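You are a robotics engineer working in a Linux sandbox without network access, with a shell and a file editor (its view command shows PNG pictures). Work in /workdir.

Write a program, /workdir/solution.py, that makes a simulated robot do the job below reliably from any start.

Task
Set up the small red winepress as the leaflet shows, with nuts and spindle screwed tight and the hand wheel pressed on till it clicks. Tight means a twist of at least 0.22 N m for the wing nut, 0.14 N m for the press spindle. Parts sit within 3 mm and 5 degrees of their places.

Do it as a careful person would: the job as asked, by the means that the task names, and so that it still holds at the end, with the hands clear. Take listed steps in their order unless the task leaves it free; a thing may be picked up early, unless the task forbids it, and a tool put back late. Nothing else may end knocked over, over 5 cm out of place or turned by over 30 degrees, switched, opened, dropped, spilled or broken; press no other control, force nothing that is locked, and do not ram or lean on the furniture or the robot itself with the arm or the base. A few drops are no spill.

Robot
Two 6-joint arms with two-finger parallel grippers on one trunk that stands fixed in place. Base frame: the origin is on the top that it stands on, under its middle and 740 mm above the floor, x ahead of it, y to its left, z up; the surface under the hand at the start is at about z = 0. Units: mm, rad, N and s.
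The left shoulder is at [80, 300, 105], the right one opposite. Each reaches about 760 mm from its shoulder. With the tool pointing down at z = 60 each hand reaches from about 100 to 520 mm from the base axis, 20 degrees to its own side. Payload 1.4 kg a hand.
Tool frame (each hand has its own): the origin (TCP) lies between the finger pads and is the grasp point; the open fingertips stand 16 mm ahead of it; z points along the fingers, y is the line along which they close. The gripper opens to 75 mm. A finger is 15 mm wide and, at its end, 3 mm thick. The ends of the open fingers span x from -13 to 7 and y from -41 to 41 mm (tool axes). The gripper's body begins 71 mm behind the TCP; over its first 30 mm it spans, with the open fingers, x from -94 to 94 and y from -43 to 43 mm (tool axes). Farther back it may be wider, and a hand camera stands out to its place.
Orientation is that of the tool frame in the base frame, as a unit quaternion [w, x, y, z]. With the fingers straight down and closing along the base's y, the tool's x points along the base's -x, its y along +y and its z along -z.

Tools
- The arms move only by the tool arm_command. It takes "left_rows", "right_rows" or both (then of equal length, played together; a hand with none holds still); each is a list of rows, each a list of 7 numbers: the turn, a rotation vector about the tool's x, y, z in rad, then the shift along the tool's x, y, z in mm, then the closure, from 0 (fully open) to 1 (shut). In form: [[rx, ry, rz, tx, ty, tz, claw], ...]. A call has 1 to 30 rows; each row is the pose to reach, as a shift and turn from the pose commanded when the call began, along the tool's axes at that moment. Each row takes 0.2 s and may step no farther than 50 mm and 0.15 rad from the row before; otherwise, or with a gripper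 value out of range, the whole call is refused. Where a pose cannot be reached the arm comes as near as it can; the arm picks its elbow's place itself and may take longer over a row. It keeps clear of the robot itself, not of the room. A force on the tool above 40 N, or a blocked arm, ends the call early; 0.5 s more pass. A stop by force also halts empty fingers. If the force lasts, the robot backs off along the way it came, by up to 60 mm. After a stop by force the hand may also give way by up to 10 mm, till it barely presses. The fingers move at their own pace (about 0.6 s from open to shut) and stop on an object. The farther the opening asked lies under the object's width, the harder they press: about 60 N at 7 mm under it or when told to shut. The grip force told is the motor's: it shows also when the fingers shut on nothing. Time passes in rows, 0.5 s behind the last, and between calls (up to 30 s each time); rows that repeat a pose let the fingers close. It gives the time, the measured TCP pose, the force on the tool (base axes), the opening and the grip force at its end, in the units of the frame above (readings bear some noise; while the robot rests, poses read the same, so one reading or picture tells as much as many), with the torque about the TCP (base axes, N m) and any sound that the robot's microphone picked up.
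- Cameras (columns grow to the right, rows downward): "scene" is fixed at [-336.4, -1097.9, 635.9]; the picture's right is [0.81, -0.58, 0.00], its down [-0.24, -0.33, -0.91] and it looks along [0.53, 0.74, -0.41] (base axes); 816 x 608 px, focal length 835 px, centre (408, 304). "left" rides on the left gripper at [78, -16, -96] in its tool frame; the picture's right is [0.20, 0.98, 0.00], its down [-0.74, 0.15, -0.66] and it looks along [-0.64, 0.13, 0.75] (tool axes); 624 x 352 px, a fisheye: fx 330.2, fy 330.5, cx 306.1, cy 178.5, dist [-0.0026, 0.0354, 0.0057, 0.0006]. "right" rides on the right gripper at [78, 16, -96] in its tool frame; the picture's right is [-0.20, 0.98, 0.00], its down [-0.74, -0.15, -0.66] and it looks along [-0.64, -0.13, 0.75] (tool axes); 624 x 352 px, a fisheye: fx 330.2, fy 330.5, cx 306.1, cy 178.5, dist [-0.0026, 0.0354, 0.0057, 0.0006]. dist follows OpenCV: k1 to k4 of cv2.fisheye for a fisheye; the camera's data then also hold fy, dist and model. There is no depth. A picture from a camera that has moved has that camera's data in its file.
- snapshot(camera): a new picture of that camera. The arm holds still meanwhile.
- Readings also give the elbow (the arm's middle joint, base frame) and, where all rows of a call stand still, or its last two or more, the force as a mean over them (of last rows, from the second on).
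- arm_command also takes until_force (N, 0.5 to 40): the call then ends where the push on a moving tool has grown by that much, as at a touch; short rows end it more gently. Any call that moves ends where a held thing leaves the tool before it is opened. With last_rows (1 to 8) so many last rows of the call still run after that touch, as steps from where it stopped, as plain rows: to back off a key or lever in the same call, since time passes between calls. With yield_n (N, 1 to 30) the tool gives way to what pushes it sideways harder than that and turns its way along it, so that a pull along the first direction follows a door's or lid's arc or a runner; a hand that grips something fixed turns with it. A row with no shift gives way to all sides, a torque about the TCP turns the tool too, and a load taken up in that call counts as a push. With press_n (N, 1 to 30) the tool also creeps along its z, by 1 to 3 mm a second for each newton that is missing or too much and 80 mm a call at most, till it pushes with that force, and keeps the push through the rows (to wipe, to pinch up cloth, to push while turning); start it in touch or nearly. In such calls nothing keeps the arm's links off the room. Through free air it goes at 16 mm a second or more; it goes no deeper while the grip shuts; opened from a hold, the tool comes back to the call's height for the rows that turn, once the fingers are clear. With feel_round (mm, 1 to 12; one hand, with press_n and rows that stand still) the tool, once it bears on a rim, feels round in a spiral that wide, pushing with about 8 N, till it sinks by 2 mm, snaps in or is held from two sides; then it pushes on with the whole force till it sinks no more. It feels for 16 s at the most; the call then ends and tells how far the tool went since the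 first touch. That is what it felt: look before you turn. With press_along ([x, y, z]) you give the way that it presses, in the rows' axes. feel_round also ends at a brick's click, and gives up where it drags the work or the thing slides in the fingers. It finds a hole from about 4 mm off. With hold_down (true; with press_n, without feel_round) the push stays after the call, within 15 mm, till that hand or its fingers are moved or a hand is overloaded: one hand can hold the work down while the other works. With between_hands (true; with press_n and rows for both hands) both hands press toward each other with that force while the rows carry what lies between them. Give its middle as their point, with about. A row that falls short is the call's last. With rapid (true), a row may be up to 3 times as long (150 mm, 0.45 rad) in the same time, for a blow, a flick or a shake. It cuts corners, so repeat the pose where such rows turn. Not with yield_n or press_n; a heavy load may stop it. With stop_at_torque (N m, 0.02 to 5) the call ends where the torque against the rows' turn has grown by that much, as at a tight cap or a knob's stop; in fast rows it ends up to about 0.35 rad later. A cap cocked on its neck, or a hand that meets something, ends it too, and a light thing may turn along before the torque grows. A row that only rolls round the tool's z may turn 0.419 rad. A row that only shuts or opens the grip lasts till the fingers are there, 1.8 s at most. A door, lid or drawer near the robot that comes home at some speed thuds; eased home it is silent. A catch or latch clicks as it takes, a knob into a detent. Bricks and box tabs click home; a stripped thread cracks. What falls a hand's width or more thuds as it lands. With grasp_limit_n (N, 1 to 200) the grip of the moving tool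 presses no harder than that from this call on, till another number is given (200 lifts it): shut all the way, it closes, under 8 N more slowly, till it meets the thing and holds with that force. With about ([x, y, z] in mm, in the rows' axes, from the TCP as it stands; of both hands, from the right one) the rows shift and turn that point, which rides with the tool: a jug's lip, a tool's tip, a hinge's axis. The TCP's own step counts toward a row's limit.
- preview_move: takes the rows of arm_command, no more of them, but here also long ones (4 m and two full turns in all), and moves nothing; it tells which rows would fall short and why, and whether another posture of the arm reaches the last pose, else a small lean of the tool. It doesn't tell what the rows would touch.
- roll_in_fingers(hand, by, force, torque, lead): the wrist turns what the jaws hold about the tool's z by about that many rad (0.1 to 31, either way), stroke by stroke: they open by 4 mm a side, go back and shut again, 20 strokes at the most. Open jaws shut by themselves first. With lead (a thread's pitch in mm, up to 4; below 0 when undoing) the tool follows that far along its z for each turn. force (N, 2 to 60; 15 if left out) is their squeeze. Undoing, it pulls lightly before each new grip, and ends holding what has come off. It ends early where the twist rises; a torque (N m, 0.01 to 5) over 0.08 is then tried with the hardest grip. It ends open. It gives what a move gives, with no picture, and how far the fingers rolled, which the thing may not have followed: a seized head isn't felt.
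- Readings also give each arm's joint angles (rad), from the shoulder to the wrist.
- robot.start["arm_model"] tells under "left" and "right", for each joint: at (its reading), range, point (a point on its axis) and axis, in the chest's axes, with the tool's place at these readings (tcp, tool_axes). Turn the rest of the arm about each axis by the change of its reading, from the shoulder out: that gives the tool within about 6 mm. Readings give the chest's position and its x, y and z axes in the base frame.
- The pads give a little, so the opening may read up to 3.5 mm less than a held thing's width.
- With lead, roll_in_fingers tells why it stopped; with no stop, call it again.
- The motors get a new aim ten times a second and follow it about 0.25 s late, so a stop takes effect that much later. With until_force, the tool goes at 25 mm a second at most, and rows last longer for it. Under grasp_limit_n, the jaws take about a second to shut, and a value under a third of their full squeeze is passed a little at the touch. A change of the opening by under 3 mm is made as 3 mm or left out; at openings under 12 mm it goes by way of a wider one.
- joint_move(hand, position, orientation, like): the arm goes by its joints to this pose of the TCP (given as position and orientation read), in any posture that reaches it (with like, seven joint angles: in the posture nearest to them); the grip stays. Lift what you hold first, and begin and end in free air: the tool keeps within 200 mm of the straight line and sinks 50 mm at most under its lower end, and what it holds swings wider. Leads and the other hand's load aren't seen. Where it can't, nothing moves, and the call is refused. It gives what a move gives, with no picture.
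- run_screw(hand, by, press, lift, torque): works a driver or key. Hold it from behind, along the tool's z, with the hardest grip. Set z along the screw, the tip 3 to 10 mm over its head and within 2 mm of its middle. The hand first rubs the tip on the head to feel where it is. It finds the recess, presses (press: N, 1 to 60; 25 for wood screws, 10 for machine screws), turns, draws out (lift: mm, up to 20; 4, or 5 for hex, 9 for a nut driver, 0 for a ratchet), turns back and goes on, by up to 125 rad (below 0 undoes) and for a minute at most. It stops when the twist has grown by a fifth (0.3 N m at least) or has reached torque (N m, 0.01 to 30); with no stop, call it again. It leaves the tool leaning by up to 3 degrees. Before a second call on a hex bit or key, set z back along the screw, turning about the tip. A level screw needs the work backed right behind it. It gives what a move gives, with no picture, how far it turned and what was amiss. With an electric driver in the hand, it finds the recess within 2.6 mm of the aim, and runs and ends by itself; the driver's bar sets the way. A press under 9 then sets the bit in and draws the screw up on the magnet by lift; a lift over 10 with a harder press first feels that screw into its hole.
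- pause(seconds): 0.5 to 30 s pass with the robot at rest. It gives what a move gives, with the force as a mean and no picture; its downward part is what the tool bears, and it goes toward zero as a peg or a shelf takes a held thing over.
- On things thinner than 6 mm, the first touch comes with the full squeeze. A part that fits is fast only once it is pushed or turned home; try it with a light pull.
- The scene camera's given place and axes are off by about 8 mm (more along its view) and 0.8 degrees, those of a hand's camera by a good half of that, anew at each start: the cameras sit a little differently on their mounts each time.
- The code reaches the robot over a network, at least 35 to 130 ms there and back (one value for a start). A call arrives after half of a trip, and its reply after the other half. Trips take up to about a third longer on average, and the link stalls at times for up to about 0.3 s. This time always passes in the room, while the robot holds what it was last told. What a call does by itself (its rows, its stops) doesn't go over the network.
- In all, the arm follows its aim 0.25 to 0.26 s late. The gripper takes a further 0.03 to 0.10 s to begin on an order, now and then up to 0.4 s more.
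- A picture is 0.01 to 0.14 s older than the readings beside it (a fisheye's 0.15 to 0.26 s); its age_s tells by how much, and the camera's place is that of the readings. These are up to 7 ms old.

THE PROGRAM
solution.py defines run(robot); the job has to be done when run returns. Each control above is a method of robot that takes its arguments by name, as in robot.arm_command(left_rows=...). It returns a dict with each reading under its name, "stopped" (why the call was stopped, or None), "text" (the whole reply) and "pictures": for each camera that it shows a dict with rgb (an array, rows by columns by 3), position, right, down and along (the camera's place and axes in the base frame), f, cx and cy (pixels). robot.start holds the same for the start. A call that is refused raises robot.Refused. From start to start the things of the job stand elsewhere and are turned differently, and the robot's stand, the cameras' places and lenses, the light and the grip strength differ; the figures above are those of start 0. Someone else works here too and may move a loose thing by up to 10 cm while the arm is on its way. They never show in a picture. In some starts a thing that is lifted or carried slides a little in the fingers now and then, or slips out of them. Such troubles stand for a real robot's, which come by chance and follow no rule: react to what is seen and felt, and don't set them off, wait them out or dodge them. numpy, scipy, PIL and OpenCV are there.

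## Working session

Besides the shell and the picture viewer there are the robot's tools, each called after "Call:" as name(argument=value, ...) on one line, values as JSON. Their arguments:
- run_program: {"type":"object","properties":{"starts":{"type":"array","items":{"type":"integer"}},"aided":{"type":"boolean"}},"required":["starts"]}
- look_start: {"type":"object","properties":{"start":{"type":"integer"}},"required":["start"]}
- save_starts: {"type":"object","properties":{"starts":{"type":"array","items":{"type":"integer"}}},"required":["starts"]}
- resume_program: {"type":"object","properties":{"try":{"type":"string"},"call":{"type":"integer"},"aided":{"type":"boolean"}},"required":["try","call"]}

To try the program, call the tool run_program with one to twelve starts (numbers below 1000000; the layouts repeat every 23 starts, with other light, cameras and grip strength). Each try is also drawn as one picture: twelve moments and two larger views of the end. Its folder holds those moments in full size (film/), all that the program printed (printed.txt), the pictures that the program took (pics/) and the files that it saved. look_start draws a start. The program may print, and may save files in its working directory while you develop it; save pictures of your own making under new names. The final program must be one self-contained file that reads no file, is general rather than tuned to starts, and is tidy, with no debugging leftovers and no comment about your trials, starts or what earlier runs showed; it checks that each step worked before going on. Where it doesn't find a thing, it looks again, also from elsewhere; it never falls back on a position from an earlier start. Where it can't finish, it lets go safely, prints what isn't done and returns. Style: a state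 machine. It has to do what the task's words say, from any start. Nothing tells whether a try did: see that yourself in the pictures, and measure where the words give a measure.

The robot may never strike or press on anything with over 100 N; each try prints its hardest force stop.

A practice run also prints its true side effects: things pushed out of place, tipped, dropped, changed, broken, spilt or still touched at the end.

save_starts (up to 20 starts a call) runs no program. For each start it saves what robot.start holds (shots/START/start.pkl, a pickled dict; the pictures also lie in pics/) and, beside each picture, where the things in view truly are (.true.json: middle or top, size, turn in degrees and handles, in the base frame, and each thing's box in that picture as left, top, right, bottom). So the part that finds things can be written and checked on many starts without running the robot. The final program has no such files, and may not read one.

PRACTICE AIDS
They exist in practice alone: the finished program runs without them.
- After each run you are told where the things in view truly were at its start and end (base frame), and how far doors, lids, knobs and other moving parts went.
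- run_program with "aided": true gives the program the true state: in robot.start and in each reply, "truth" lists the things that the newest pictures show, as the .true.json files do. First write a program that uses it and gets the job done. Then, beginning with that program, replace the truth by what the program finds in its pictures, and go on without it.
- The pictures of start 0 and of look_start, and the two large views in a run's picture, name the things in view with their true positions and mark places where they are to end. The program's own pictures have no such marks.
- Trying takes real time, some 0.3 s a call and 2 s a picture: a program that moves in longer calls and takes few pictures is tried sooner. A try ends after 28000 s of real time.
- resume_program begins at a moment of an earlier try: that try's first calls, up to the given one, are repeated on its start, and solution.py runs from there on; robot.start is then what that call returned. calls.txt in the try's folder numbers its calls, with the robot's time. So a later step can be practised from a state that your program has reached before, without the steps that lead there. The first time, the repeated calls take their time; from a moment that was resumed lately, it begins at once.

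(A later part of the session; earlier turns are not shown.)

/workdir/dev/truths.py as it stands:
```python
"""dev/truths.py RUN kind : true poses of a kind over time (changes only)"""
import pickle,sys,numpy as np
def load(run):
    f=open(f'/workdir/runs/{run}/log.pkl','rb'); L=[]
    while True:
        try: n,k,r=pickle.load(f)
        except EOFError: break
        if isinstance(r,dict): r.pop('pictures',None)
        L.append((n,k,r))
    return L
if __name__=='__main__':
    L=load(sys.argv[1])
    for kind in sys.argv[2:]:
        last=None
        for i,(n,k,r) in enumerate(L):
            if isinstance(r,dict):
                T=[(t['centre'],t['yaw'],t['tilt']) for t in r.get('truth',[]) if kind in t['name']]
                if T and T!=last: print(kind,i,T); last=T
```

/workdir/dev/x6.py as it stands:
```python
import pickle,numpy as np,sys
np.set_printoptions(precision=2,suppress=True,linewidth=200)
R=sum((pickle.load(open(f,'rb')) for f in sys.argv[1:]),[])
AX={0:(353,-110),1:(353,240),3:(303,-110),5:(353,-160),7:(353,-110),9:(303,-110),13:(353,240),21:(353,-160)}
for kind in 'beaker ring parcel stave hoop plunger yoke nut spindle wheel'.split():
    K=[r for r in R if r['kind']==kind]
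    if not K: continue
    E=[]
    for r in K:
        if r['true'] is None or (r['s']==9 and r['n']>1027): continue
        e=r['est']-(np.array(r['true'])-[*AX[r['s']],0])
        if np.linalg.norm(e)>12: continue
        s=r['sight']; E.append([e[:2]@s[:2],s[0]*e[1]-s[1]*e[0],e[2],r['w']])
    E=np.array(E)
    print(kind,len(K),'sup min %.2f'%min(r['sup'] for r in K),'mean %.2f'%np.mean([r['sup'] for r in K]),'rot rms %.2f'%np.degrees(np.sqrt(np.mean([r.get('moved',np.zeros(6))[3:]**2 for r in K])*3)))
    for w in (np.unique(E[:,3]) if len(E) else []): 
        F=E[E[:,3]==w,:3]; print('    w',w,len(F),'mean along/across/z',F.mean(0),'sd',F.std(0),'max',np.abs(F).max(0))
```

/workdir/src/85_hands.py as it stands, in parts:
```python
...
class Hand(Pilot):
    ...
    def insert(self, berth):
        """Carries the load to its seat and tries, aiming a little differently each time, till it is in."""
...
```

```bash
cd /workdir; cat src/50_search.py; cat dev/holds.sh; cat dev/case.py; ls dev runs/018*
```

```text
# ---------------------------------------------------------------------------
# Finding the table and the things on it
# ---------------------------------------------------------------------------

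AREA = np.array([[20.0, -760.0], [780.0, 860.0]])
CELL = 2.0
LYING = turn(0, np.pi / 2)
LYING_NUT = shift(z=8.4) @ LYING @ shift(z=-11)
TIPPED_NUT = shift(z=7.2) @ turn(0, 122 * DEG) @ shift(z=-11)

# The ways in which a thing can rest on the table, the usual one first, each with the turn after which
# it looks the same.
RESTS = {
    "press": [(np.eye(4), 2 * np.pi)],
    "ring": [(np.eye(4), np.pi / 4)],
    "hoop": [(np.eye(4), np.pi / 4)],
    "yoke": [(np.eye(4), np.pi)],
    "rack": [(np.eye(4), 2 * np.pi)],
    "block": [(np.eye(4), np.pi / 2)],
    "beaker": [(np.eye(4), 0)],
    "parcel": [(np.eye(4), 0)],
    "plunger": [(np.eye(4), 0)],
    "wheel": [(np.eye(4), 0)],
    "nut": [(LYING_NUT, 2 * np.pi), (np.eye(4), np.pi), (TIPPED_NUT, 2 * np.pi),
            (LYING_NUT @ turn(2, 20 * DEG), 2 * np.pi), (LYING_NUT @ turn(2, -20 * DEG), 2 * np.pi)],
    "spindle": [(shift(z=11.5) @ turn(0, 83 * DEG) @ shift(z=-39), 2 * np.pi)],
    "stave": [(np.eye(4), np.pi), (shift(z=6) @ turn(1, np.pi / 2) @ shift(z=-45), 2 * np.pi),
              (shift(z=13) @ LYING @ shift(z=-45), 2 * np.pi)],
}

# The ways to lay a thing down, the best first. A nut that is laid with its wings level rolls over.
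STEADY_RESTS = RESTS | {"nut": RESTS["nut"][1:]}

# Redness, yellowness and brightness against the table's wood, and how much they vary.
RED, BLACK, OAK = (0.8, -0.3, -0.5), (-0.29, -0.5, -0.72), (0.12, 0.2, -0.35)
TINTS = {
    "press": ((0.25, -0.05, -0.5), (0.3, 0.2, 0.4)), "hoop": (RED, (0.35, 0.25, 0.4)), "yoke": (RED, (0.35, 0.25, 0.4)),
    "ring": (BLACK, (0.15, 0.2, 0.3)), "wheel": (BLACK, (0.15, 0.2, 0.3)),
    "rack": (OAK, (0.12, 0.2, 0.3)), "stave": (OAK, (0.12, 0.2, 0.3)), "plunger": (OAK, (0.12, 0.2, 0.3)),
    "block": ((-0.03, 0, 0), (0.1, 0.15, 0.2)), "parcel": ((-0.06, -0.03, 0.02), (0.08, 0.12, 0.12)),
    "beaker": ((-0.14, -0.24, -0.2), (0.12, 0.15, 0.2)), "nut": ((-0.03, 0.4, -0.1), (0.12, 0.18, 0.3)),
    "spindle": ((-0.22, -0.42, -0.25), (0.1, 0.16, 0.3)),
}


def tint_misfit(kind, tint, channels=3):
    usual, spread = TINTS[kind]
    return (((tint - usual) / spread)[..., :channels] ** 2).sum(-1)


def level_grid(low, high, step):
    x, y = (np.arange(a, b, step) for a, b in zip(low, high))
    return np.stack(np.broadcast_arrays(x[:, None], y[None], 0.0), -1)


def table_plane(pictures):
    """The frame of the nearly level plane on which the pictures' textures agree best."""
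    tile, heights = 10, span(40, 2)
    grid = level_grid((60, -700), (710, 800), 5)
    total, squares = np.zeros((2, len(heights)) + grid.shape[:2], np.float32)
    for picture in pictures:
        grey = np.float32(picture.rgb).sum(2)
        fine = cv2.GaussianBlur(grey, (0, 0), 1.0) - cv2.GaussianBlur(grey, (0, 0), 2.5)
        fine *= picture.open_pixels() / np.sqrt(cv2.GaussianBlur(fine ** 2, (0, 0), 5) + 9)
        into = inv(picture.eye.pose)
        under, level, over = (picture.project(apply(into, grid + z * UP)) for z in (-40, 0, 40))
        for k, u in enumerate(heights / 40):
            texture = sample(fine, level + u * (over - under) / 2 + u * u * ((over + under) / 2 - level))
            total[k] += texture
            squares[k] += texture ** 2
    rows, columns = np.array(grid.shape[:2]) // tile
    match = (total ** 2 - squares).reshape(len(heights), rows, tile, columns, tile).mean((2, 4))
    match = np.arcsinh(match.reshape(len(heights), -1))
    middles = grid.reshape(rows, tile, columns, tile, 3).mean((1, 3)).reshape(-1, 3) - [350, 0, -1]
    plane = np.zeros(3)
    for steps in ((0.005, 0.003, 2), (0.001, 0.0006, 0.4)):
        planes = plane + lattice(span(12, 1), span(12, 1), span(12, 1)) * steps
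        index = (planes @ middles.T - heights[0]) / 2
        scores = sum(np.interp(at, np.arange(len(heights)), m) for at, m in zip(index.T, match.T))
        plane = planes[scores.argmax()]
    return motion([350, 0, plane[2], plane[1], -plane[0], 0]) @ shift(x=-350)


def find_leaflet(points):
    """The pose of the leaning sheet on which the most features lie."""
    points = points[(points[:, 2] > 15) & (points[:, 0] < AREA[1, 0] - 40)]
    best, pose = 40, None
    for yaw in span(15, 0.5) * DEG:
        sheet = apply(inv(turn(2, yaw) @ LEAFLET_LEAN), points)
        for level in sheet[:40 * (len(sheet) // 40):len(sheet) // 40 or 1, 2]:
            across = np.sort(sheet[np.abs(sheet[:, 2] - level) < 2.5, 1])
            ends = np.searchsorted(across, across + 410)
            first = (ends - np.arange(len(ends))).argmax()
            if ends[first] - first > best:
                best, middle = ends[first] - first, np.percentile(across[first:ends[first]], [0.5, 99.5]).mean()
                pose = turn(2, yaw) @ shift(level / LEAFLET_LEAN[0, 2], middle)
    return pose


class Bench:
    """The bare wood. Past its rim other things may stand, the taller the farther out."""

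    def __init__(self, top):
        wood = np.uint8((np.abs(top.paint[..., :2]) < [0.15, 0.2]).all(-1))
        _, labels, stats, _ = cv2.connectedComponentsWithStats(cv2.morphologyEx(wood, cv2.MORPH_OPEN, np.ones((9, 9))))
        hull = cv2.convexHull(np.float32(top.grid[labels == 1 + stats[1:, cv2.CC_STAT_AREA].argmax(), :2]))
        corners = cv2.approxPolyDP(hull, 6, True)[:, 0]
        self.inward = unit(np.roll(corners, -1, 0) - corners)[:, ::-1] * [-1, 1]
        self.rim = (self.inward * corners).sum(1)
        self.gaps = CELL * cv2.distanceTransform(cv2.medianBlur(wood, 7), cv2.DIST_L2, 3)

    def bare(self, points):
        """How far points are from anything that isn't the colour of wood."""
        cells = ((points[..., :2] - AREA[0]) / CELL).astype(int).clip(0, np.array(self.gaps.shape) - 1)
        return self.gaps[cells[..., 0], cells[..., 1]]

    def take_in(self, points):
        """Moves the rim out past points at which a part was found."""
        self.rim = np.minimum(self.rim, (points[:, :2] @ self.inward.T).min(0))

    def inset(self, points):
        return (points[..., :2] @ self.inward.T - self.rim).min(-1)

    def height(self, points):
        return np.clip(-0.6 * (self.inset(points) + 15), 0, 130)


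class TopView:
    """The pictures laid onto level planes, on which level edges keep their true shape."""

    MARGIN = 90

    def __init__(self, pictures, area):
        self.pictures, self.low = pictures, area[0]
        self.grid = level_grid(*area, CELL)
        self.masks = [picture.open_pixels() for picture in pictures]
        self.slices, self.paint = {}, self.tints(10)

    def layers(self, z):
        """Per picture: the window of cells that it shows, their colours and their weights."""
        for picture, mask in zip(self.pictures, self.masks):
            eye = picture.eye.pose
            into = inv(eye)
            coarse = self.grid[::8, ::8] + z * UP
            quality = ((eye[2, 3] - z) / norm(coarse - eye[:3, 3])).clip(0, 1)
            cells = np.argwhere((sample(mask, picture.project(apply(into, coarse))) > 0) & (quality > 0.5))
            if not len(cells):
                continue
            window = tuple(slice(max(0, 8 * a - 8), 8 * b + 9) for a, b in zip(cells.min(0), cells.max(0)))
            points = self.grid[window] + z * UP
            uv = picture.project(apply(into, points))
            steep = ((eye[2, 3] - z) / norm(points - eye[:3, 3]) - 0.5).clip(0, 1)
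            blur = max(0.3, 0.35 * CELL * picture.focal[0] / max(eye[2, 3] - z, 60))
            colours = sample(cv2.GaussianBlur(picture.rgb, (0, 0), blur), uv)
            yield picture, window, colours, np.float32(2 * steep * sample(mask, uv))

    def edges(self, z):
        if z not in self.slices:
            total = np.zeros((8,) + self.grid.shape[:2], np.float32)
            weights = np.full(self.grid.shape[:2], 0.1, np.float32)
            for _, window, colours, weight in self.layers(z):
                gx, gy, noise = colour_gradients(colours)
                for k, edge in enumerate(edge_maps(gy, gx, noise)):
                    total[k][window] += weight * edge
                weights[window] += weight
            spread = [cv2.GaussianBlur(cv2.dilate(edge / weights, np.ones((2, 2))), (0, 0), 0.7) for edge in total]
            self.slices[z] = [np.pad(np.int8(100 * (edge - cv2.blur(edge, (15, 15)))), self.MARGIN)
                              for edge in spread]
        return self.slices[z]

    def tints(self, z):
        """Each cell's tint against the wood; far from any tint where no picture shows the cell."""
        total = np.zeros(self.grid.shape[:2] + (4,), np.float32) + [0.01, 0.01, 0.01, 1e-3]
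        for picture, window, colours, weight in self.layers(z):
            total[window] += np.dstack([picture.against_wood(tints(colours)) * weight[..., None], weight])
        return np.float32(total[..., :3] / total[..., 3:])

    def candidates(self, kind, shape, rest, period, allowed, count):
        """The poses at which the shape's outline from above and its colour fit best."""
        far = turn(0, np.pi) @ shift(z=-3000) @ rest
        points, tangents, _ = outline(shape, far, 2 / 3000)
        chosen = np.linspace(0, len(points) - 1, min(len(points), 70)).astype(int)
        points, tangents = apply(rest, points[chosen]), tangents[chosen] @ rest[:3, :3].T
        levels = np.array([6, 11, 16, 22, 26, 33, 39, 48, 60, 66, 96, 167, 192])
        levels = levels[np.abs(points[:, 2:] - levels).argmin(1)]
        rows, columns = self.grid.shape[:2]
        skin = apply(rest, shape.skin[::8])
        paint = np.exp(-tint_misfit(kind, self.paint, 2) / 2) * 20 * len(points) / len(skin)
        paint = np.pad(np.int16(paint), self.MARGIN)
        best, best_yaw = np.zeros((rows, columns), np.int16), np.zeros((rows, columns), np.float32)
        for yaw in np.linspace(0, period, int(period * norm(points[:, :2]).mean() / 2.5) + 2)[:-1]:
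            score = np.zeros((rows, columns), np.int16)
            cells = np.rint(apply(turn(2, yaw), points)[:, :2] / CELL).astype(int) + self.MARGIN
            for (i, j), k, z in zip(cells, normal_index(apply(turn(2, yaw), tangents)), levels):
                score += self.edges(z)[k][i:i + rows, j:j + columns]
            for i, j in np.rint(apply(turn(2, yaw), skin)[:, :2] / CELL).astype(int) + self.MARGIN:
                score += paint[i:i + rows, j:j + columns]
            best_yaw[score > best] = yaw
            np.maximum(best, score, out=best)
        poses, best = [], best * allowed
        for _ in range(count):
            i, j = np.unravel_index(best.argmax(), best.shape)
            poses.append(shift(*self.grid[i, j] - [1, 1, 0]) @ turn(2, best_yaw[i, j]) @ rest)
            best[max(0, i - 6):i + 7, max(0, j - 6):j + 7] = 0
        return poses


class Guess:
    """A shape at a pose on the table, fitted to pictures and judged by them."""

    def __init__(self, kind, shape, pose, pictures, screens):
        self.kind, self.shape, self.pose = kind, shape, pose
        views = [(picture, inv(picture.eye.pose)) for picture in pictures]
        for reach, blur in ((6, 2.5), (4, 1.2), (3, 0.8)):
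            found = [(Edges(picture, shape, into @ self.pose, screens[picture], reach), into) for picture, into in views]
            found = [(edges, into) for edges, into in found if edges.share > 0.4 and edges.count > 8]
            found = sorted(found, key=lambda pair: -pair[0].count)[:5]
            views = [(edges.picture, into) for edges, into in found]
            for _ in range(3 if found else 0):
                self.slide(found, blur)
        self.support, self.tint = 0.0, np.zeros(3)
        if found:
            agreement = np.concatenate([edges.agreement(into @ self.pose, 0.8) for edges, into in found])
            self.support = agreement.sum() / (len(agreement) + 10)
            self.tint = np.median([self.tint_in(picture, into, screens[picture]) for picture, into in views], 0)

    @property
    def middle(self):
        return apply(self.pose, self.shape.middle)

    @property
    def merit(self):
        return self.support - 0.02 * tint_misfit(self.kind, self.tint)

    def slide(self, found, blur):
        frame = shift(*self.middle)
        ways = adjoint(inv(self.pose) @ frame)[:, [0, 1, 5]]
        H, g = map(sum, zip(*(edges.pull(into @ self.pose, blur) for edges, into in found)))
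        step = np.linalg.solve(ways.T @ H @ ways + np.diag([0.05, 0.05, 30]), ways.T @ g)
        self.pose = frame @ shift(*step[:2]) @ turn(2, step[2]) @ inv(frame) @ self.pose

    def tint_in(self, picture, into, screens):
        T = into @ self.pose
        skin, ground = apply(T, self.shape.skin), apply(into, polygon(self.shape.radius + 8, 0, 40, self.middle[:2]))
        own, around = (picture.tints_at(points[picture.shows(points, [apply(T, self.shape.triangles), *screens])])
                       for points in (skin, ground))
        if not len(own) or not len(around):
            return np.zeros(3)
        return np.r_[picture.against_wood(np.median(own, 0))[:2], np.median(own[:, 2]) - np.median(around[:, 2])]
#!/bin/bash
cd /workdir; export OMP_NUM_THREADS=1 OPENBLAS_NUM_THREADS=1
timeout 550 python3 dev/holds.py v/ha.pkl "$1" $2 0 1 3 5 & timeout 550 python3 dev/holds.py v/hb.pkl "$1" $2 7 9 13 21; wait
python3 dev/x6.py v/ha.pkl v/hb.pkl
exec(open('/workdir/dev/load.py').read())
import functools,os
def first(run):
    import json
    st=pickle.load(open(f'/workdir/runs/{run}/log.pkl','rb'))[2]
    return 0 if st.get('t',1)<0.5 else int(json.load(open(f'/workdir/runs/{run}/cfg.json'))['resume'][run.split('start')[1]][-8:-4])
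@functools.cache
def snaps(run):
    out={};n=-1+first(run);T=None
    with open(f'/workdir/runs/{run}/log.pkl','rb') as f:
        while True:
            try: name,k,r=pickle.load(f)
            except Exception: return out
            n+=1
            if name=='snapshot': out[n]=r
class Fake:
    def __init__(s,r): s.r=r
    def snapshot(s,camera):
        return {**s.r,'pictures':{c:{**p,'rgb':cv2.imdecode(p['rgb'],1)} for c,p in s.r['pictures'].items()}}
def case(run,n):
    r=snaps(run)[n]; job,ai,thing,doubt,frame,instead,who=restore(f'/workdir/cases/{run}/{n:04d}.pkl',Fake(r))
    return types.SimpleNamespace(job=job,sc=job.scene,arm=job.scene.arms[ai],thing=thing,doubt=doubt,frame=frame,instead=instead,who=who,truth=r.get('truth') or [],n=n,run=run)
def cases(run): return [int(f[-8:-4]) for f in sorted(glob.glob(f'/workdir/cases/{run}/*.pkl'))]
def fmt(T):
    v = six_vector(T) if np.ndim(T) == 2 else T
    return '(' + ' '.join(f'{x:.1f}' for x in v[:3]) + ' | ' + ' '.join(f'{x/DEG:.1f}' for x in v[3:]) + ')'
def true_of(c):
    L=[t for t in c.truth if c.thing.kind in t['name'].split()[-1]]
    return min(L,key=lambda t:norm(np.array(t['centre'])-c.thing.middle)) if L else None
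dev:
ba.py
base.py
base0.py
case.py
cfg.json
dbg.py
e1.py
e10.py
e2.py
e20.py
e21.py
e3.py
e4.py
e5.py
e6.py
e7.py
e8.py
e9.py
ed.py
env.py
final.py
holds.py
holds.sh
job.py
keep.py
kin.py
kin0.py
lib6.py
lined.py
load.py
moved.py
moves.py
ov.py
rec.py
refine.py
shapes0.py
sum.py
t1.pkl
t1.py
t10.py
t11.py
t12.py
t12b.py
t13.py
t14.py
t15.py
t16.py
t17.py
t18.py
t19.py
t2.pkl
t2.py
t20.py
t21.py
t22.py
t23.py
t24.py
t3.py
t4.py
t5.pkl
t5.py
t6.py
truths.py
u1.py
u10.py
u2.py
u3.py
u4.py
u5.py
u6.py
u7.py
u8.py
u9.py
vis.py
vz.py
w1.py
w10.py
w11.py
w12.py
w13.py
w14.py
w2.py
w3.py
w4.py
w5.py
w6.py
w7.py
w8.py
w9.py
x1.py
x2.py
x3.py
x4.py
x5.py
x6.py
x7.py
x8.py
x9.py

runs/018_start0:
calls.txt
cfg.json
ck
dev.txt
film
film.png
log.pkl
ov
pics
printed.txt
solution.py

runs/018_start1:
calls.txt
cfg.json
ck
dev.txt
film
film.png
log.pkl
ov
pics
printed.txt
solution.py

runs/018_start13:
calls.txt
cfg.json
ck
dev.txt
film
film.png
log.pkl
ov
pics
printed.txt
solution.py

runs/018_start21:
calls.txt
cfg.json
ck
dev.txt
film
film.png
log.pkl
ov
pics
printed.txt
solution.py

runs/018_start3:
calls.txt
cfg.json
ck
dev.txt
film
film.png
log.pkl
ov
pics
printed.txt
solution.py

runs/018_start5:
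calls.txt
cfg.json
ck
dev.txt
film
film.png
log.pkl
ov
pics
printed.txt
solution.py

runs/018_start7:
calls.txt
cfg.json
ck
dev.txt
film
film.png
log.pkl
ov
pics
printed.txt
solution.py

runs/018_start9:
calls.txt
cfg.json
ck
dev.txt
film
film.png
log.pkl
ov
pics
printed.txt
solution.py
```

```bash
cd /workdir; export OMP_NUM_THREADS=1 OPENBLAS_NUM_THREADS=1; cat dev/final.py; timeout 300 python3 dev/final.py 018_start0 018_start1 018_start3 018_start7 018_start9 018_start13 018_start21; for s in 0 1 3 5 7 9 13 21; do echo "== $s"; cat runs/018_start$s/printed.txt | cut -c1-200 | head -30; done
```

```text
"""true final offsets (press frame) of the parts"""
import sys; sys.path.insert(0,'/workdir/dev')
from truths import *
for run in sys.argv[1:]:
    L=load(run); last={}
    for n,k,r in L:
        if isinstance(r,dict) and r.get('truth'):
            by={}
            for t in r['truth']: by.setdefault(t['name'].split()[-1],[]).append(t)
            for kk,v in by.items():
                if len(v)>=len(last.get(kk,[])) or kk!='nut': last[kk]=v
    st=np.array([t['centre'][:2] for t in last['stave']]); nuts=np.array([t['centre'] for t in last['nut']])
    if (nuts[:,2]>185).all() and len(nuts)==2:
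        c=nuts[:,:2].mean(0); d=nuts[0,:2]-nuts[1,:2]; d*=np.sign(d[1]); yaw=np.arctan2(-d[0],d[1])
    else: c=np.array(last['ring'][0]['centre'][:2]); yaw=0
    R=np.array([[np.cos(yaw),-np.sin(yaw)],[np.sin(yaw),np.cos(yaw)]])
    out=f'{run} axis {c} yaw {np.degrees(yaw):.1f}: '
    for kk in 'beaker ring parcel hoop plunger yoke spindle wheel'.split():
        if kk in last:
            t=last[kk][0]; o=(np.array(t['centre'][:2])-c)@R-([-90,-90] if kk=='beaker' else 0)
            out+=f"{kk} {o[0]:.1f},{o[1]:.1f},z{t['centre'][2]:.0f}"+(f",t{t['tilt']}" if t['tilt'] else '')+' | '
    print(out)
018_start0 axis [ 353. -110.] yaw -0.0: beaker -1.0,0.0,z27 | ring 0.0,0.0,z67 | parcel -1.0,1.0,z79 | hoop -1.0,1.0,z141 | plunger 0.0,-3.0,z130 | yoke 0.0,-1.0,z173 | 
018_start1 axis [353. 240.] yaw 0.0: beaker 0.0,0.0,z27 | ring 0.0,0.0,z67 | parcel 0.0,1.0,z79 | hoop -2.0,0.0,z141 | plunger -1.0,2.0,z130 | yoke 0.0,1.0,z173 | 
018_start3 axis [ 304. -110.] yaw -0.6: beaker 1.0,1.0,z27 | ring 0.0,0.0,z67 | parcel -0.0,1.0,z79 | hoop -1.0,1.0,z141 | plunger -1.0,-2.0,z130 | yoke 1.0,-1.0,z173 | spindle -2.9,-5.0,z221,t2 | 
018_start7 axis [ 353. -110.] yaw -0.0: beaker 2.0,1.0,z27 | ring 0.0,0.0,z67 | parcel 0.0,1.0,z79 | hoop -1.0,-1.0,z141 | plunger -1.0,0.0,z130 | yoke 0.0,-1.0,z173 | spindle 10.0,-192.0,z12,t83 | 
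018_start9 axis [ 317.  -112.5] yaw -5.1: beaker 0.6,0.2,z27 | ring -0.0,0.5,z67 | parcel -0.0,0.5,z79 | hoop -1.0,0.4,z141 | plunger -1.9,-0.7,z130 | yoke 0.0,-0.5,z173 | 
018_start13 axis [353.5 239. ] yaw -0.3: beaker 0.0,-0.5,z27 | ring -0.5,-0.0,z67 | parcel -0.5,2.0,z79 | hoop -1.5,-0.0,z141 | plunger -1.5,1.0,z130 | yoke -0.5,1.0,z173 | 
018_start21 axis [ 353. -160.] yaw -0.0: beaker 1.0,0.0,z27 | ring 0.0,0.0,z67 | parcel -1.0,1.0,z79 | hoop 0.0,-1.0,z141 | plunger 0.0,1.0,z130 | yoke 0.0,1.0,z173 | 
== 0
STOPPED 676 arm_command stopped in row 16 (right hand): the torque grew by the amount asked; the commanded pose is now the measured one
STOPPED 911 arm_command stopped in row 3 (left hand): the torque grew by the amount asked; the commanded pose is now the measured one
STOPPED 933 arm_command stopped in row 5 (right hand): the held thing left the tool; the commanded pose is now the measured one
[933] INSERT: the right arm stopped short: stopped in row 5 (right hand): the held thing left the tool; the commanded pose is now the measured one
STOPPED 1079 arm_command stopped in row 4 (right hand): the torque grew by the amount asked; the commanded pose is now the measured one
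STOPPED 1119 arm_command stopped in row 5 (right hand): the force on the tool passed its limit at 41 N (the readings are from after the stop); the commanded pose is now the measured one
[1119] CLICK: the right arm stopped short: stopped in row 5 (right hand): the force on the tool passed its limit at 41 N (the readings are from after the stop); the commanded pose is now the measured 
STOPPED 1135 arm_command stopped in row 5 (right hand): the force on the tool passed its limit at 41 N (the readings are from after the stop); the commanded pose is now the measured one
[1135] CLICK: the right arm stopped short: stopped in row 5 (right hand): the force on the tool passed its limit at 41 N (the readings are from after the stop); the commanded pose is now the measured 
STOPPED 1151 arm_command stopped in row 5 (right hand): the force on the tool passed its limit at 41 N (the readings are from after the stop); the commanded pose is now the measured one
[1151] CLICK: the right arm stopped short: stopped in row 5 (right hand): the force on the tool passed its limit at 41 N (the readings are from after the stop); the commanded pose is now the measured 
STOPPED 1169 arm_command stopped in row 5 (right hand): the force on the tool passed its limit at 41 N (the readings are from after the stop); the commanded pose is now the measured one
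[1169] CLICK: the right arm stopped short: stopped in row 5 (right hand): the force on the tool passed its limit at 41 N (the readings are from after the stop); the commanded pose is now the measured 
STOPPED 1184 arm_command stopped in row 5 (right hand): the force on the tool passed its limit at 41 N (the readings are from after the stop); the commanded pose is now the measured one
[1184] CLICK: the right arm stopped short: stopped in row 5 (right hand): the force on the tool passed its limit at 41 N (the readings are from after the stop); the commanded pose is now the measured 
STOPPED 1200 arm_command stopped in row 3 (right hand): the force on the tool passed its limit at 42 N (the readings are from after the stop); the commanded pose is now the measured one
[1200] CLICK: the right arm stopped short: stopped in row 3 (right hand): the force on the tool passed its limit at 42 N (the readings are from after the stop); the commanded pose is now the measured 
STOPPED 1220 arm_command stopped in row 3 (right hand): the force on the tool passed its limit at 41 N (the readings are from after the stop); the commanded pose is now the measured one
[1220] CLICK: the right arm stopped short: stopped in row 3 (right hand): the force on the tool passed its limit at 41 N (the readings are from after the stop); the commanded pose is now the measured 
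left ['wheel']
calls 1222 t 2776 real 3932 cpu 211
== 1
STOPPED 555 arm_command stopped in row 6 (left hand): the torque grew by the amount asked; the commanded pose is now the measured one
STOPPED 843 arm_command stopped in row 4 (left hand): the torque grew by the amount asked; the commanded pose is now the measured one
STOPPED 949 arm_command stopped in row 21 (left hand): the torque grew by the amount asked; the commanded pose is now the measured one
STOPPED 997 arm_command stopped in row 5 (left hand): the force on the tool passed its limit at 42 N (the readings are from after the stop); the commanded pose is now the measured one
[997] CLICK: the left arm stopped short: stopped in row 5 (left hand): the force on the tool passed its limit at 42 N (the readings are from after the stop); the commanded pose is now the measured one
STOPPED 1013 arm_command stopped in row 5 (left hand): the force on the tool passed its limit at 41 N (the readings are from after the stop); the commanded pose is now the measured one
[1013] CLICK: the left arm stopped short: stopped in row 5 (left hand): the force on the tool passed its limit at 41 N (the readings are from after the stop); the commanded pose is now the measured on
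STOPPED 1032 arm_command stopped in row 5 (left hand): the force on the tool passed its limit at 41 N (the readings are from after the stop); the commanded pose is now the measured one
[1032] CLICK: the left arm stopped short: stopped in row 5 (left hand): the force on the tool passed its limit at 41 N (the readings are from after the stop); the commanded pose is now the measured on
STOPPED 1049 arm_command stopped in row 5 (left hand): the force on the tool passed its limit at 41 N (the readings are from after the stop); the commanded pose is now the measured one
[1049] CLICK: the left arm stopped short: stopped in row 5 (left hand): the force on the tool passed its limit at 41 N (the readings are from after the stop); the commanded pose is now the measured on
STOPPED 1067 arm_command stopped in row 5 (left hand): the force on the tool passed its limit at 41 N (the readings are from after the stop); the commanded pose is now the measured one
[1067] CLICK: the left arm stopped short: stopped in row 5 (left hand): the force on the tool passed its limit at 41 N (the readings are from after the stop); the commanded pose is now the measured on
STOPPED 1083 arm_command stopped in row 5 (left hand): the force on the tool passed its limit at 42 N (the readings are from after the stop); the commanded pose is now the measured one
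[1083] CLICK: the left arm stopped short: stopped in row 5 (left hand): the force on the tool passed its limit at 42 N (the readings are from after the stop); the commanded pose is now the measured on
STOPPED 1099 arm_command stopped in row 5 (left hand): the force on the tool passed its limit at 40 N (the readings are from after the stop); the commanded pose is now the measured one
[1099] CLICK: the left arm stopped short: stopped in row 5 (left hand): the force on the tool passed its limit at 40 N (the readings are from after the stop); the commanded pose is now the measured on
left ['wheel']
calls 1101 t 2342 real 3435 cpu 188
== 3
[60] INSERT: the right arm is held back
[65] INSERT: the right arm is held back
STOPPED 579 arm_command stopped in row 15 (right hand): the torque grew by the amount asked; the commanded pose is now the measured one
STOPPED 789 arm_command stopped in row 11 (right hand): the torque grew by the amount asked; the commanded pose is now the measured one
STOPPED 902 arm_command stopped in row 18 (left hand): the torque grew by the amount asked; the commanded pose is now the measured one
[954] CLICK: the wheel didn't click
STOPPED 969 arm_command stopped in row 5 (right hand): the force on the tool passed its limit at 40 N (the readings are from after the stop); the commanded pose is now the measured one
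[969] CLICK: the right arm stopped short: stopped in row 5 (right hand): the force on the tool passed its limit at 40 N (the readings are from after the stop); the commanded pose is now the measured o
[988] CLICK: the wheel didn't click
STOPPED 1003 arm_command stopped in row 2 (right hand): the force on the tool passed its limit at 41 N (the readings are from after the stop); the commanded pose is now the measured one
[1003] CLICK: the right arm stopped short: stopped in row 2 (right hand): the force on the tool passed its limit at 41 N (the readings are from after the stop); the commanded pose is now the measured 
[1020] CLICK: the wheel didn't click
STOPPED 1037 arm_command stopped in row 5 (right hand): the force on the tool passed its limit at 41 N (the readings are from after the stop); the commanded pose is now the measured one
[1037] CLICK: the right arm stopped short: stopped in row 5 (right hand): the force on the tool passed its limit at 41 N (the readings are from after the stop); the commanded pose is now the measured 
[1056] CLICK: the wheel didn't click
left ['wheel']
calls 1057 t 2353 real 3458 cpu 189
== 5
[81] FETCH: the right arm is held back
[82] RECOVER: the right arm is held back
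[83] RECOVER: the right arm is held back
[170] INSERT: the ring doesn't go into its seat
[178] SET_DOWN: the right arm is held back
[184] FETCH: the right arm is held back
[487] INSERT: the stave doesn't go into its seat
[621] FETCH: the left arm is held back
[622] RECOVER: the left arm is held back
[623] RECOVER: the left arm is held back
[624] RECOVER: the left arm is held back
[625] RECOVER: the left arm is held back
left ['yoke', 'nut', 'spindle', 'wheel']
calls 635 t 1599 real 2163 cpu 158
== 7
[416] INSERT: the left arm is held back
[417] RECOVER: the left arm is held back
STOPPED 631 arm_command stopped in row 4 (right hand): the torque grew by the amount asked; the commanded pose is now the measured one
STOPPED 849 arm_command stopped in row 3 (left hand): the torque grew by the amount asked; the commanded pose is now the measured one
STOPPED 956 arm_command stopped in row 18 (right hand): the torque grew by the amount asked; the commanded pose is now the measured one
STOPPED 975 arm_command stopped in row 15 (right hand): the held thing left the tool; the commanded pose is now the measured one
[975] INSERT: the right arm stopped short: stopped in row 15 (right hand): the held thing left the tool; the commanded pose is now the measured one
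STOPPED 1018 arm_command stopped in row 5 (right hand): the force on the tool passed its limit at 41 N (the readings are from after the stop); the commanded pose is now the measured one
[1018] CLICK: the right arm stopped short: stopped in row 5 (right hand): the force on the tool passed its limit at 41 N (the readings are from after the stop); the commanded pose is now the measured 
STOPPED 1035 arm_command stopped in row 5 (right hand): the force on the tool passed its limit at 40 N (the readings are from after the stop); the commanded pose is now the measured one
[1035] CLICK: the right arm stopped short: stopped in row 5 (right hand): the force on the tool passed its limit at 40 N (the readings are from after the stop); the commanded pose is now the measured 
STOPPED 1050 arm_command stopped in row 5 (right hand): the force on the tool passed its limit at 41 N (the readings are from after the stop); the commanded pose is now the measured one
[1050] CLICK: the right arm stopped short: stopped in row 5 (right hand): the force on the tool passed its limit at 41 N (the readings are from after the stop); the commanded pose is now the measured 
STOPPED 1069 arm_command stopped in row 5 (right hand): the force on the tool passed its limit at 41 N (the readings are from after the stop); the commanded pose is now the measured one
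[1069] CLICK: the right arm stopped short: stopped in row 5 (right hand): the force on the tool passed its limit at 41 N (the readings are from after the stop); the commanded pose is now the measured 
STOPPED 1087 arm_command stopped in row 5 (right hand): the force on the tool passed its limit at 40 N (the readings are from after the stop); the commanded pose is now the measured one
[1087] CLICK: the right arm stopped short: stopped in row 5 (right hand): the force on the tool passed its limit at 40 N (the readings are from after the stop); the commanded pose is now the measured 
left ['wheel']
calls 1089 t 2397 real 3456 cpu 197
== 9
STOPPED 477 arm_command stopped in row 9 (left hand): the held thing left the tool; the commanded pose is now the measured one
[477] INSERT: the left arm stopped short: stopped in row 9 (left hand): the held thing left the tool; the commanded pose is now the measured one
[585] FETCH: the fingers closed to 25 mm on the nut
STOPPED 762 arm_command stopped in row 16 (right hand): the torque grew by the amount asked; the commanded pose is now the measured one
[791] FETCH: the fingers closed to 3 mm on the nut
STOPPED 990 arm_command stopped in row 5 (left hand): the torque grew by the amount asked; the commanded pose is now the measured one
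STOPPED 1099 arm_command stopped in row 22 (left hand): the torque grew by the amount asked; the commanded pose is now the measured one
STOPPED 1149 arm_command stopped in row 5 (right hand): the force on the tool passed its limit at 41 N (the readings are from after the stop); the commanded pose is now the measured one
[1149] CLICK: the right arm stopped short: stopped in row 5 (right hand): the force on the tool passed its limit at 41 N (the readings are from after the stop); the commanded pose is now the measured 
STOPPED 1168 arm_command stopped in row 5 (right hand): the force on the tool passed its limit at 41 N (the readings are from after the stop); the commanded pose is now the measured one
[1168] CLICK: the right arm stopped short: stopped in row 5 (right hand): the force on the tool passed its limit at 41 N (the readings are from after the stop); the commanded pose is now the measured 
STOPPED 1184 arm_command stopped in row 5 (right hand): the force on the tool passed its limit at 41 N (the readings are from after the stop); the commanded pose is now the measured one
[1184] CLICK: the right arm stopped short: stopped in row 5 (right hand): the force on the tool passed its limit at 41 N (the readings are from after the stop); the commanded pose is now the measured 
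STOPPED 1204 arm_command stopped in row 5 (right hand): the force on the tool passed its limit at 41 N (the readings are from after the stop); the commanded pose is now the measured one
[1204] CLICK: the right arm stopped short: stopped in row 5 (right hand): the force on the tool passed its limit at 41 N (the readings are from after the stop); the commanded pose is now the measured 
STOPPED 1219 arm_command stopped in row 5 (right hand): the force on the tool passed its limit at 41 N (the readings are from after the stop); the commanded pose is now the measured one
[1219] CLICK: the right arm stopped short: stopped in row 5 (right hand): the force on the tool passed its limit at 41 N (the readings are from after the stop); the commanded pose is now the measured 
STOPPED 1236 arm_command stopped in row 5 (right hand): the force on the tool passed its limit at 41 N (the readings are from after the stop); the commanded pose is now the measured one
[1236] CLICK: the right arm stopped short: stopped in row 5 (right hand): the force on the tool passed its limit at 41 N (the readings are from after the stop); the commanded pose is now the measured 
STOPPED 1251 arm_command stopped in row 5 (right hand): the force on the tool passed its limit at 41 N (the readings are from after the stop); the commanded pose is now the measured one
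[1251] CLICK: the right arm stopped short: stopped in row 5 (right hand): the force on the tool passed its limit at 41 N (the readings are from after the stop); the commanded pose is now the measured 
left ['wheel']
calls 1253 t 2747 real 3902 cpu 203
== 13
STOPPED 561 arm_command stopped in row 5 (left hand): the torque grew by the amount asked; the commanded pose is now the measured one
STOPPED 745 arm_command stopped in row 17 (left hand): the torque grew by the amount asked; the commanded pose is now the measured one
STOPPED 893 arm_command stopped in row 4 (left hand): the torque grew by the amount asked; the commanded pose is now the measured one
STOPPED 934 arm_command stopped in row 2 (left hand): the force on the tool passed its limit at 41 N (the readings are from after the stop); the commanded pose is now the measured one
[934] CLICK: the left arm stopped short: stopped in row 2 (left hand): the force on the tool passed its limit at 41 N (the readings are from after the stop); the commanded pose is now the measured one
STOPPED 952 arm_command stopped in row 2 (left hand): the force on the tool passed its limit at 42 N (the readings are from after the stop); the commanded pose is now the measured one
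[952] CLICK: the left arm stopped short: stopped in row 2 (left hand): the force on the tool passed its limit at 42 N (the readings are from after the stop); the commanded pose is now the measured one
STOPPED 970 arm_command stopped in row 3 (left hand): the force on the tool passed its limit at 42 N (the readings are from after the stop); the commanded pose is now the measured one
[970] CLICK: the left arm stopped short: stopped in row 3 (left hand): the force on the tool passed its limit at 42 N (the readings are from after the stop); the commanded pose is now the measured one
STOPPED 986 arm_command stopped in row 3 (left hand): the force on the tool passed its limit at 41 N (the readings are from after the stop); the commanded pose is now the measured one
[986] CLICK: the left arm stopped short: stopped in row 3 (left hand): the force on the tool passed its limit at 41 N (the readings are from after the stop); the commanded pose is now the measured one
STOPPED 1006 arm_command stopped in row 2 (left hand): the force on the tool passed its limit at 41 N (the readings are from after the stop); the commanded pose is now the measured one
[1006] CLICK: the left arm stopped short: stopped in row 2 (left hand): the force on the tool passed its limit at 41 N (the readings are from after the stop); the commanded pose is now the measured on
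STOPPED 1022 arm_command stopped in row 2 (left hand): the force on the tool passed its limit at 41 N (the readings are from after the stop); the commanded pose is now the measured one
[1022] CLICK: the left arm stopped short: stopped in row 2 (left hand): the force on the tool passed its limit at 41 N (the readings are from after the stop); the commanded pose is now the measured on
STOPPED 1038 arm_command stopped in row 3 (left hand): the force on the tool passed its limit at 42 N (the readings are from after the stop); the commanded pose is now the measured one
[1038] CLICK: the left arm stopped short: stopped in row 3 (left hand): the force on the tool passed its limit at 42 N (the readings are from after the stop); the commanded pose is now the measured on
left ['wheel']
calls 1040 t 2270 real 3506 cpu 189
== 21
[442] FETCH: the right arm is held back
[443] RECOVER: the right arm is held back
STOPPED 659 arm_command stopped in row 9 (right hand): the torque grew by the amount asked; the commanded pose is now the measured one
STOPPED 843 arm_command stopped in row 11 (right hand): the torque grew by the amount asked; the commanded pose is now the measured one
STOPPED 997 arm_command stopped in row 5 (right hand): the torque grew by the amount asked; the commanded pose is now the measured one
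STOPPED 1036 arm_command stopped in row 5 (right hand): the force on the tool passed its limit at 40 N (the readings are from after the stop); the commanded pose is now the measured one
[1036] CLICK: the right arm stopped short: stopped in row 5 (right hand): the force on the tool passed its limit at 40 N (the readings are from after the stop); the commanded pose is now the measured 
STOPPED 1053 arm_command stopped in row 5 (right hand): the force on the tool passed its limit at 41 N (the readings are from after the stop); the commanded pose is now the measured one
[1053] CLICK: the right arm stopped short: stopped in row 5 (right hand): the force on the tool passed its limit at 41 N (the readings are from after the stop); the commanded pose is now the measured 
STOPPED 1070 arm_command stopped in row 5 (right hand): the force on the tool passed its limit at 40 N (the readings are from after the stop); the commanded pose is now the measured one
[1070] CLICK: the right arm stopped short: stopped in row 5 (right hand): the force on the tool passed its limit at 40 N (the readings are from after the stop); the commanded pose is now the measured 
STOPPED 1086 arm_command stopped in row 5 (right hand): the force on the tool passed its limit at 40 N (the readings are from after the stop); the commanded pose is now the measured one
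[1086] CLICK: the right arm stopped short: stopped in row 5 (right hand): the force on the tool passed its limit at 40 N (the readings are from after the stop); the commanded pose is now the measured 
STOPPED 1104 arm_command stopped in row 5 (right hand): the force on the tool passed its limit at 40 N (the readings are from after the stop); the commanded pose is now the measured one
[1104] CLICK: the right arm stopped short: stopped in row 5 (right hand): the force on the tool passed its limit at 40 N (the readings are from after the stop); the commanded pose is now the measured 
STOPPED 1119 arm_command stopped in row 5 (right hand): the force on the tool passed its limit at 40 N (the readings are from after the stop); the commanded pose is now the measured one
[1119] CLICK: the right arm stopped short: stopped in row 5 (right hand): the force on the tool passed its limit at 40 N (the readings are from after the stop); the commanded pose is now the measured 
STOPPED 1135 arm_command stopped in row 3 (right hand): the force on the tool passed its limit at 42 N (the readings are from after the stop); the commanded pose is now the measured one
[1135] CLICK: the right arm stopped short: stopped in row 3 (right hand): the force on the tool passed its limit at 42 N (the readings are from after the stop); the commanded pose is now the measured 
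left ['wheel']
calls 1137 t 2450 real 3515 cpu 199
```

```bash
cd /workdir; export OMP_NUM_THREADS=1 OPENBLAS_NUM_THREADS=1; grep -h "reply" runs/018_start*/dev.txt | cut -c1-160 | sort | uniq -c | sort -k2 | head -40; cat dev/truths.py; cat > dev/y1.py <<'E'
import sys; sys.path.insert(0,'/workdir/dev')
from truths import *
for s in (0,1,3,7,9,13,21):
    L=load(f'018_start{s}')
    for i,(n,k,r) in enumerate(L):
        if isinstance(r,dict) and r.get('heard')=='snap':
            hand='left' if 'left_rows' in str(r['text']) else None
            for j in range(i-3,i+3):
                rr=L[j][2]
                if isinstance(rr,dict) and 'left_force' in rr: print(s,L[j][0],rr.get('heard'),rr['left_force'],rr['right_force'],rr['left_position'][2],rr['right_position'][2])
            print()
E
timeout 200 python3 dev/y1.py
```

```text
      1 [1000]    reply {'stops so far': '1, the hardest at 40 N'}
      1 [1000]    reply {'stops so far': '1, the hardest at 42 N'}
      1 [1000]    reply {'stops so far': '4, the hardest at 42 N'}
      1 [1001]    reply {'stops so far': '1, the hardest at 40 N'}
      1 [1001]    reply {'stops so far': '4, the hardest at 42 N'}
      1 [1002]    reply {'stops so far': '1, the hardest at 40 N'}
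      1 [1002]    reply {'stops so far': '1, the hardest at 42 N'}
      1 [1002]    reply {'stops so far': '4, the hardest at 42 N'}
      1 [1003]    reply {'stops so far': '1, the hardest at 42 N'}
      1 [1003]    reply {'stops so far': '2, the hardest at 41 N', 'stopped in row 2 (right hand)': 'the force on the tool passed its limit at 41 N (the readings are fr
      1 [1003]    reply {'stops so far': '4, the hardest at 42 N'}
      1 [1004]    reply {'stops so far': '2, the hardest at 41 N'}
      1 [1004]    reply {'stops so far': '4, the hardest at 42 N'}
      1 [1005]    reply {'stops so far': '1, the hardest at 42 N'}
      1 [1005]    reply {'stops so far': '2, the hardest at 41 N'}
      1 [1005]    reply {'stops so far': '4, the hardest at 42 N'}
      1 [1006]    reply {'stops so far': '1, the hardest at 42 N'}
      1 [1006]    reply {'stops so far': '5, the hardest at 42 N', 'stopped in row 2 (left hand)': 'the force on the tool passed its limit at 41 N (the readings are fro
      1 [1007]    reply {'stops so far': '1, the hardest at 42 N'}
      1 [1007]    reply {'stops so far': '2, the hardest at 41 N'}
      1 [1007]    reply {'stops so far': '5, the hardest at 42 N'}
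      1 [1008]    reply {'stops so far': '1, the hardest at 42 N'}
      1 [1008]    reply {'stops so far': '2, the hardest at 41 N'}
      1 [1008]    reply {'stops so far': '5, the hardest at 42 N'}
      1 [1009]    reply {'stops so far': '1, the hardest at 42 N'}
      1 [1010]    reply {'stops so far': '1, the hardest at 42 N'}
      1 [1010]    reply {'stops so far': '2, the hardest at 41 N'}
      1 [1010]    reply {'stops so far': '5, the hardest at 42 N'}
      1 [1011]    reply {'stops so far': '1, the hardest at 42 N'}
      1 [1011]    reply {'stops so far': '2, the hardest at 41 N'}
      1 [1011]    reply {'stops so far': '5, the hardest at 42 N'}
      1 [1012]    reply {'stops so far': '1, the hardest at 42 N'}
      1 [1012]    reply {'stops so far': '2, the hardest at 41 N'}
      1 [1013]    reply {'stops so far': '2, the hardest at 41 N'}
      1 [1013]    reply {'stops so far': '2, the hardest at 42 N', 'stopped in row 5 (left hand)': 'the force on the tool passed its limit at 41 N (the readings are fro
      1 [1013]    reply {'stops so far': '5, the hardest at 42 N'}
      1 [1014]    reply {'stops so far': '2, the hardest at 41 N'}
      1 [1014]    reply {'stops so far': '2, the hardest at 42 N'}
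      1 [1014]    reply {'stops so far': '5, the hardest at 42 N'}
      1 [1015]    reply {'heard': 'snap'}
"""dev/truths.py RUN kind : true poses of a kind over time (changes only)"""
import pickle,sys,numpy as np
def load(run):
    f=open(f'/workdir/runs/{run}/log.pkl','rb'); L=[]
    while True:
        try: n,k,r=pickle.load(f)
        except EOFError: break
        if isinstance(r,dict): r.pop('pictures',None)
        L.append((n,k,r))
    return L
if __name__=='__main__':
    L=load(sys.argv[1])
    for kind in sys.argv[2:]:
        last=None
        for i,(n,k,r) in enumerate(L):
            if isinstance(r,dict):
                T=[(t['centre'],t['yaw'],t['tilt']) for t in r.get('truth',[]) if kind in t['name']]
                if T and T!=last: print(kind,i,T); last=T
0 arm_command None [0.7, 0.1, -0.2] [1.5, 0.4, 3.2] 288.6 263.2
0 arm_command None [-0.3, 0.7, 0.3] [0.9, -0.3, 9.3] 288.6 260.8
0 arm_command None [0.3, -0.5, -0.3] [-1.3, -0.2, 11.4] 288.6 259.1
0 arm_command snap [-0.5, -0.6, -0.2] [0.8, -0.5, 18.4] 288.6 255.8
0 arm_command None [-0.1, 0.3, -0.3] [0.7, 0.6, 22.1] 288.6 250.9
0 arm_command None [-0.2, -0.5, -0.6] [-0.3, 0.6, 28.7] 288.6 249.9

1 arm_command None [0.2, -0.9, 2.9] [-0.1, -0.7, -0.5] 264.0 285.4
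1 arm_command None [-0.3, -0.7, 7.7] [0.2, 0.0, -0.3] 261.7 285.4
1 arm_command None [0.0, 0.1, 12.4] [0.3, 0.0, -0.4] 260.0 285.4
1 arm_command snap [1.6, -0.6, 18.0] [0.6, 0.0, 0.1] 255.8 285.4
1 arm_command None [0.0, 0.4, 21.7] [0.0, -0.4, -0.1] 252.7 285.4
1 arm_command None [0.1, 0.8, 29.3] [0.2, -0.3, 0.9] 251.9 285.4

3 arm_command None [-0.3, 0.5, 0.8] [1.1, 0.1, 3.4] 284.9 274.3
3 arm_command None [-0.1, -1.1, 1.1] [0.0, 0.1, 6.7] 284.9 271.8
3 arm_command None [0.1, 0.3, 0.0] [-0.3, 1.2, 12.5] 284.9 270.0
3 arm_command snap [0.4, 0.6, -0.2] [0.5, -0.4, 18.0] 284.9 265.7
3 arm_command None [-0.1, -0.1, 0.4] [-0.1, -0.2, 22.1] 284.9 262.0
3 arm_command None [-0.3, 1.0, 0.3] [0.1, -0.4, 28.4] 284.9 261.2

7 arm_command None [0.6, 0.0, 0.7] [-0.8, -0.2, 7.1] 292.7 254.3
7 arm_command None [1.0, -0.4, -0.5] [0.4, -0.4, 13.8] 292.7 252.8
7 arm_command None [0.5, -0.2, -0.3] [0.0, 0.8, 17.3] 292.7 249.3
7 arm_command snap [-0.4, -0.6, 0.0] [-0.3, 1.7, 22.9] 292.7 244.6
7 arm_command None [-0.7, -0.6, 0.4] [0.2, 1.3, 27.2] 292.7 243.7
7 arm_command None [0.9, 0.6, 0.2] [1.9, 0.8, 35.6] 292.7 242.7

9 arm_command None [0.5, 0.6, 1.0] [1.0, 1.2, 6.9] 287.0 260.2
9 arm_command None [0.7, 0.8, 0.7] [0.2, 0.0, 12.3] 287.0 257.8
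9 arm_command None [0.1, 0.2, -0.1] [1.3, 0.3, 17.1] 287.0 252.4
9 arm_command snap [-0.6, -0.7, 0.9] [0.9, -0.2, 22.6] 287.0 250.3
9 arm_command None [0.5, -0.1, -0.4] [0.8, -0.7, 26.0] 286.9 249.3
9 arm_command None [0.3, 1.2, -0.1] [1.2, -0.1, 33.3] 286.9 248.5

13 arm_command None [-0.6, 0.1, 8.2] [0.1, 0.2, 1.0] 260.9 288.9
13 arm_command None [0.7, 1.4, 12.2] [-0.2, 0.8, 0.0] 258.2 288.9
13 arm_command None [-0.4, 0.5, 16.5] [0.0, 0.6, 0.4] 254.5 288.9
13 arm_command snap [0.5, 0.6, 21.8] [0.0, 0.2, 0.9] 251.0 288.9
13 arm_command None [1.2, 0.9, 28.5] [0.4, 0.2, -0.9] 249.8 288.9
13 arm_command None [0.7, 0.1, 32.6] [0.4, 0.2, 0.3] 248.5 288.9

21 arm_command None [-0.5, -0.4, 0.1] [-0.4, -0.1, 7.9] 287.7 264.0
21 arm_command None [-0.1, 0.6, -0.2] [0.7, 0.0, 11.9] 287.7 262.2
21 arm_command None [0.0, 0.2, 0.1] [-0.3, 0.5, 17.4] 287.7 258.5
21 arm_command snap [-0.9, -0.6, -0.2] [0.8, 0.5, 22.7] 287.7 254.1
21 arm_command None [0.3, -0.2, -0.6] [0.2, -0.5, 29.1] 287.7 252.9
21 arm_command None [0.2, 0.2, 0.2] [-0.9, 1.1, 32.7] 287.7 251.7
```

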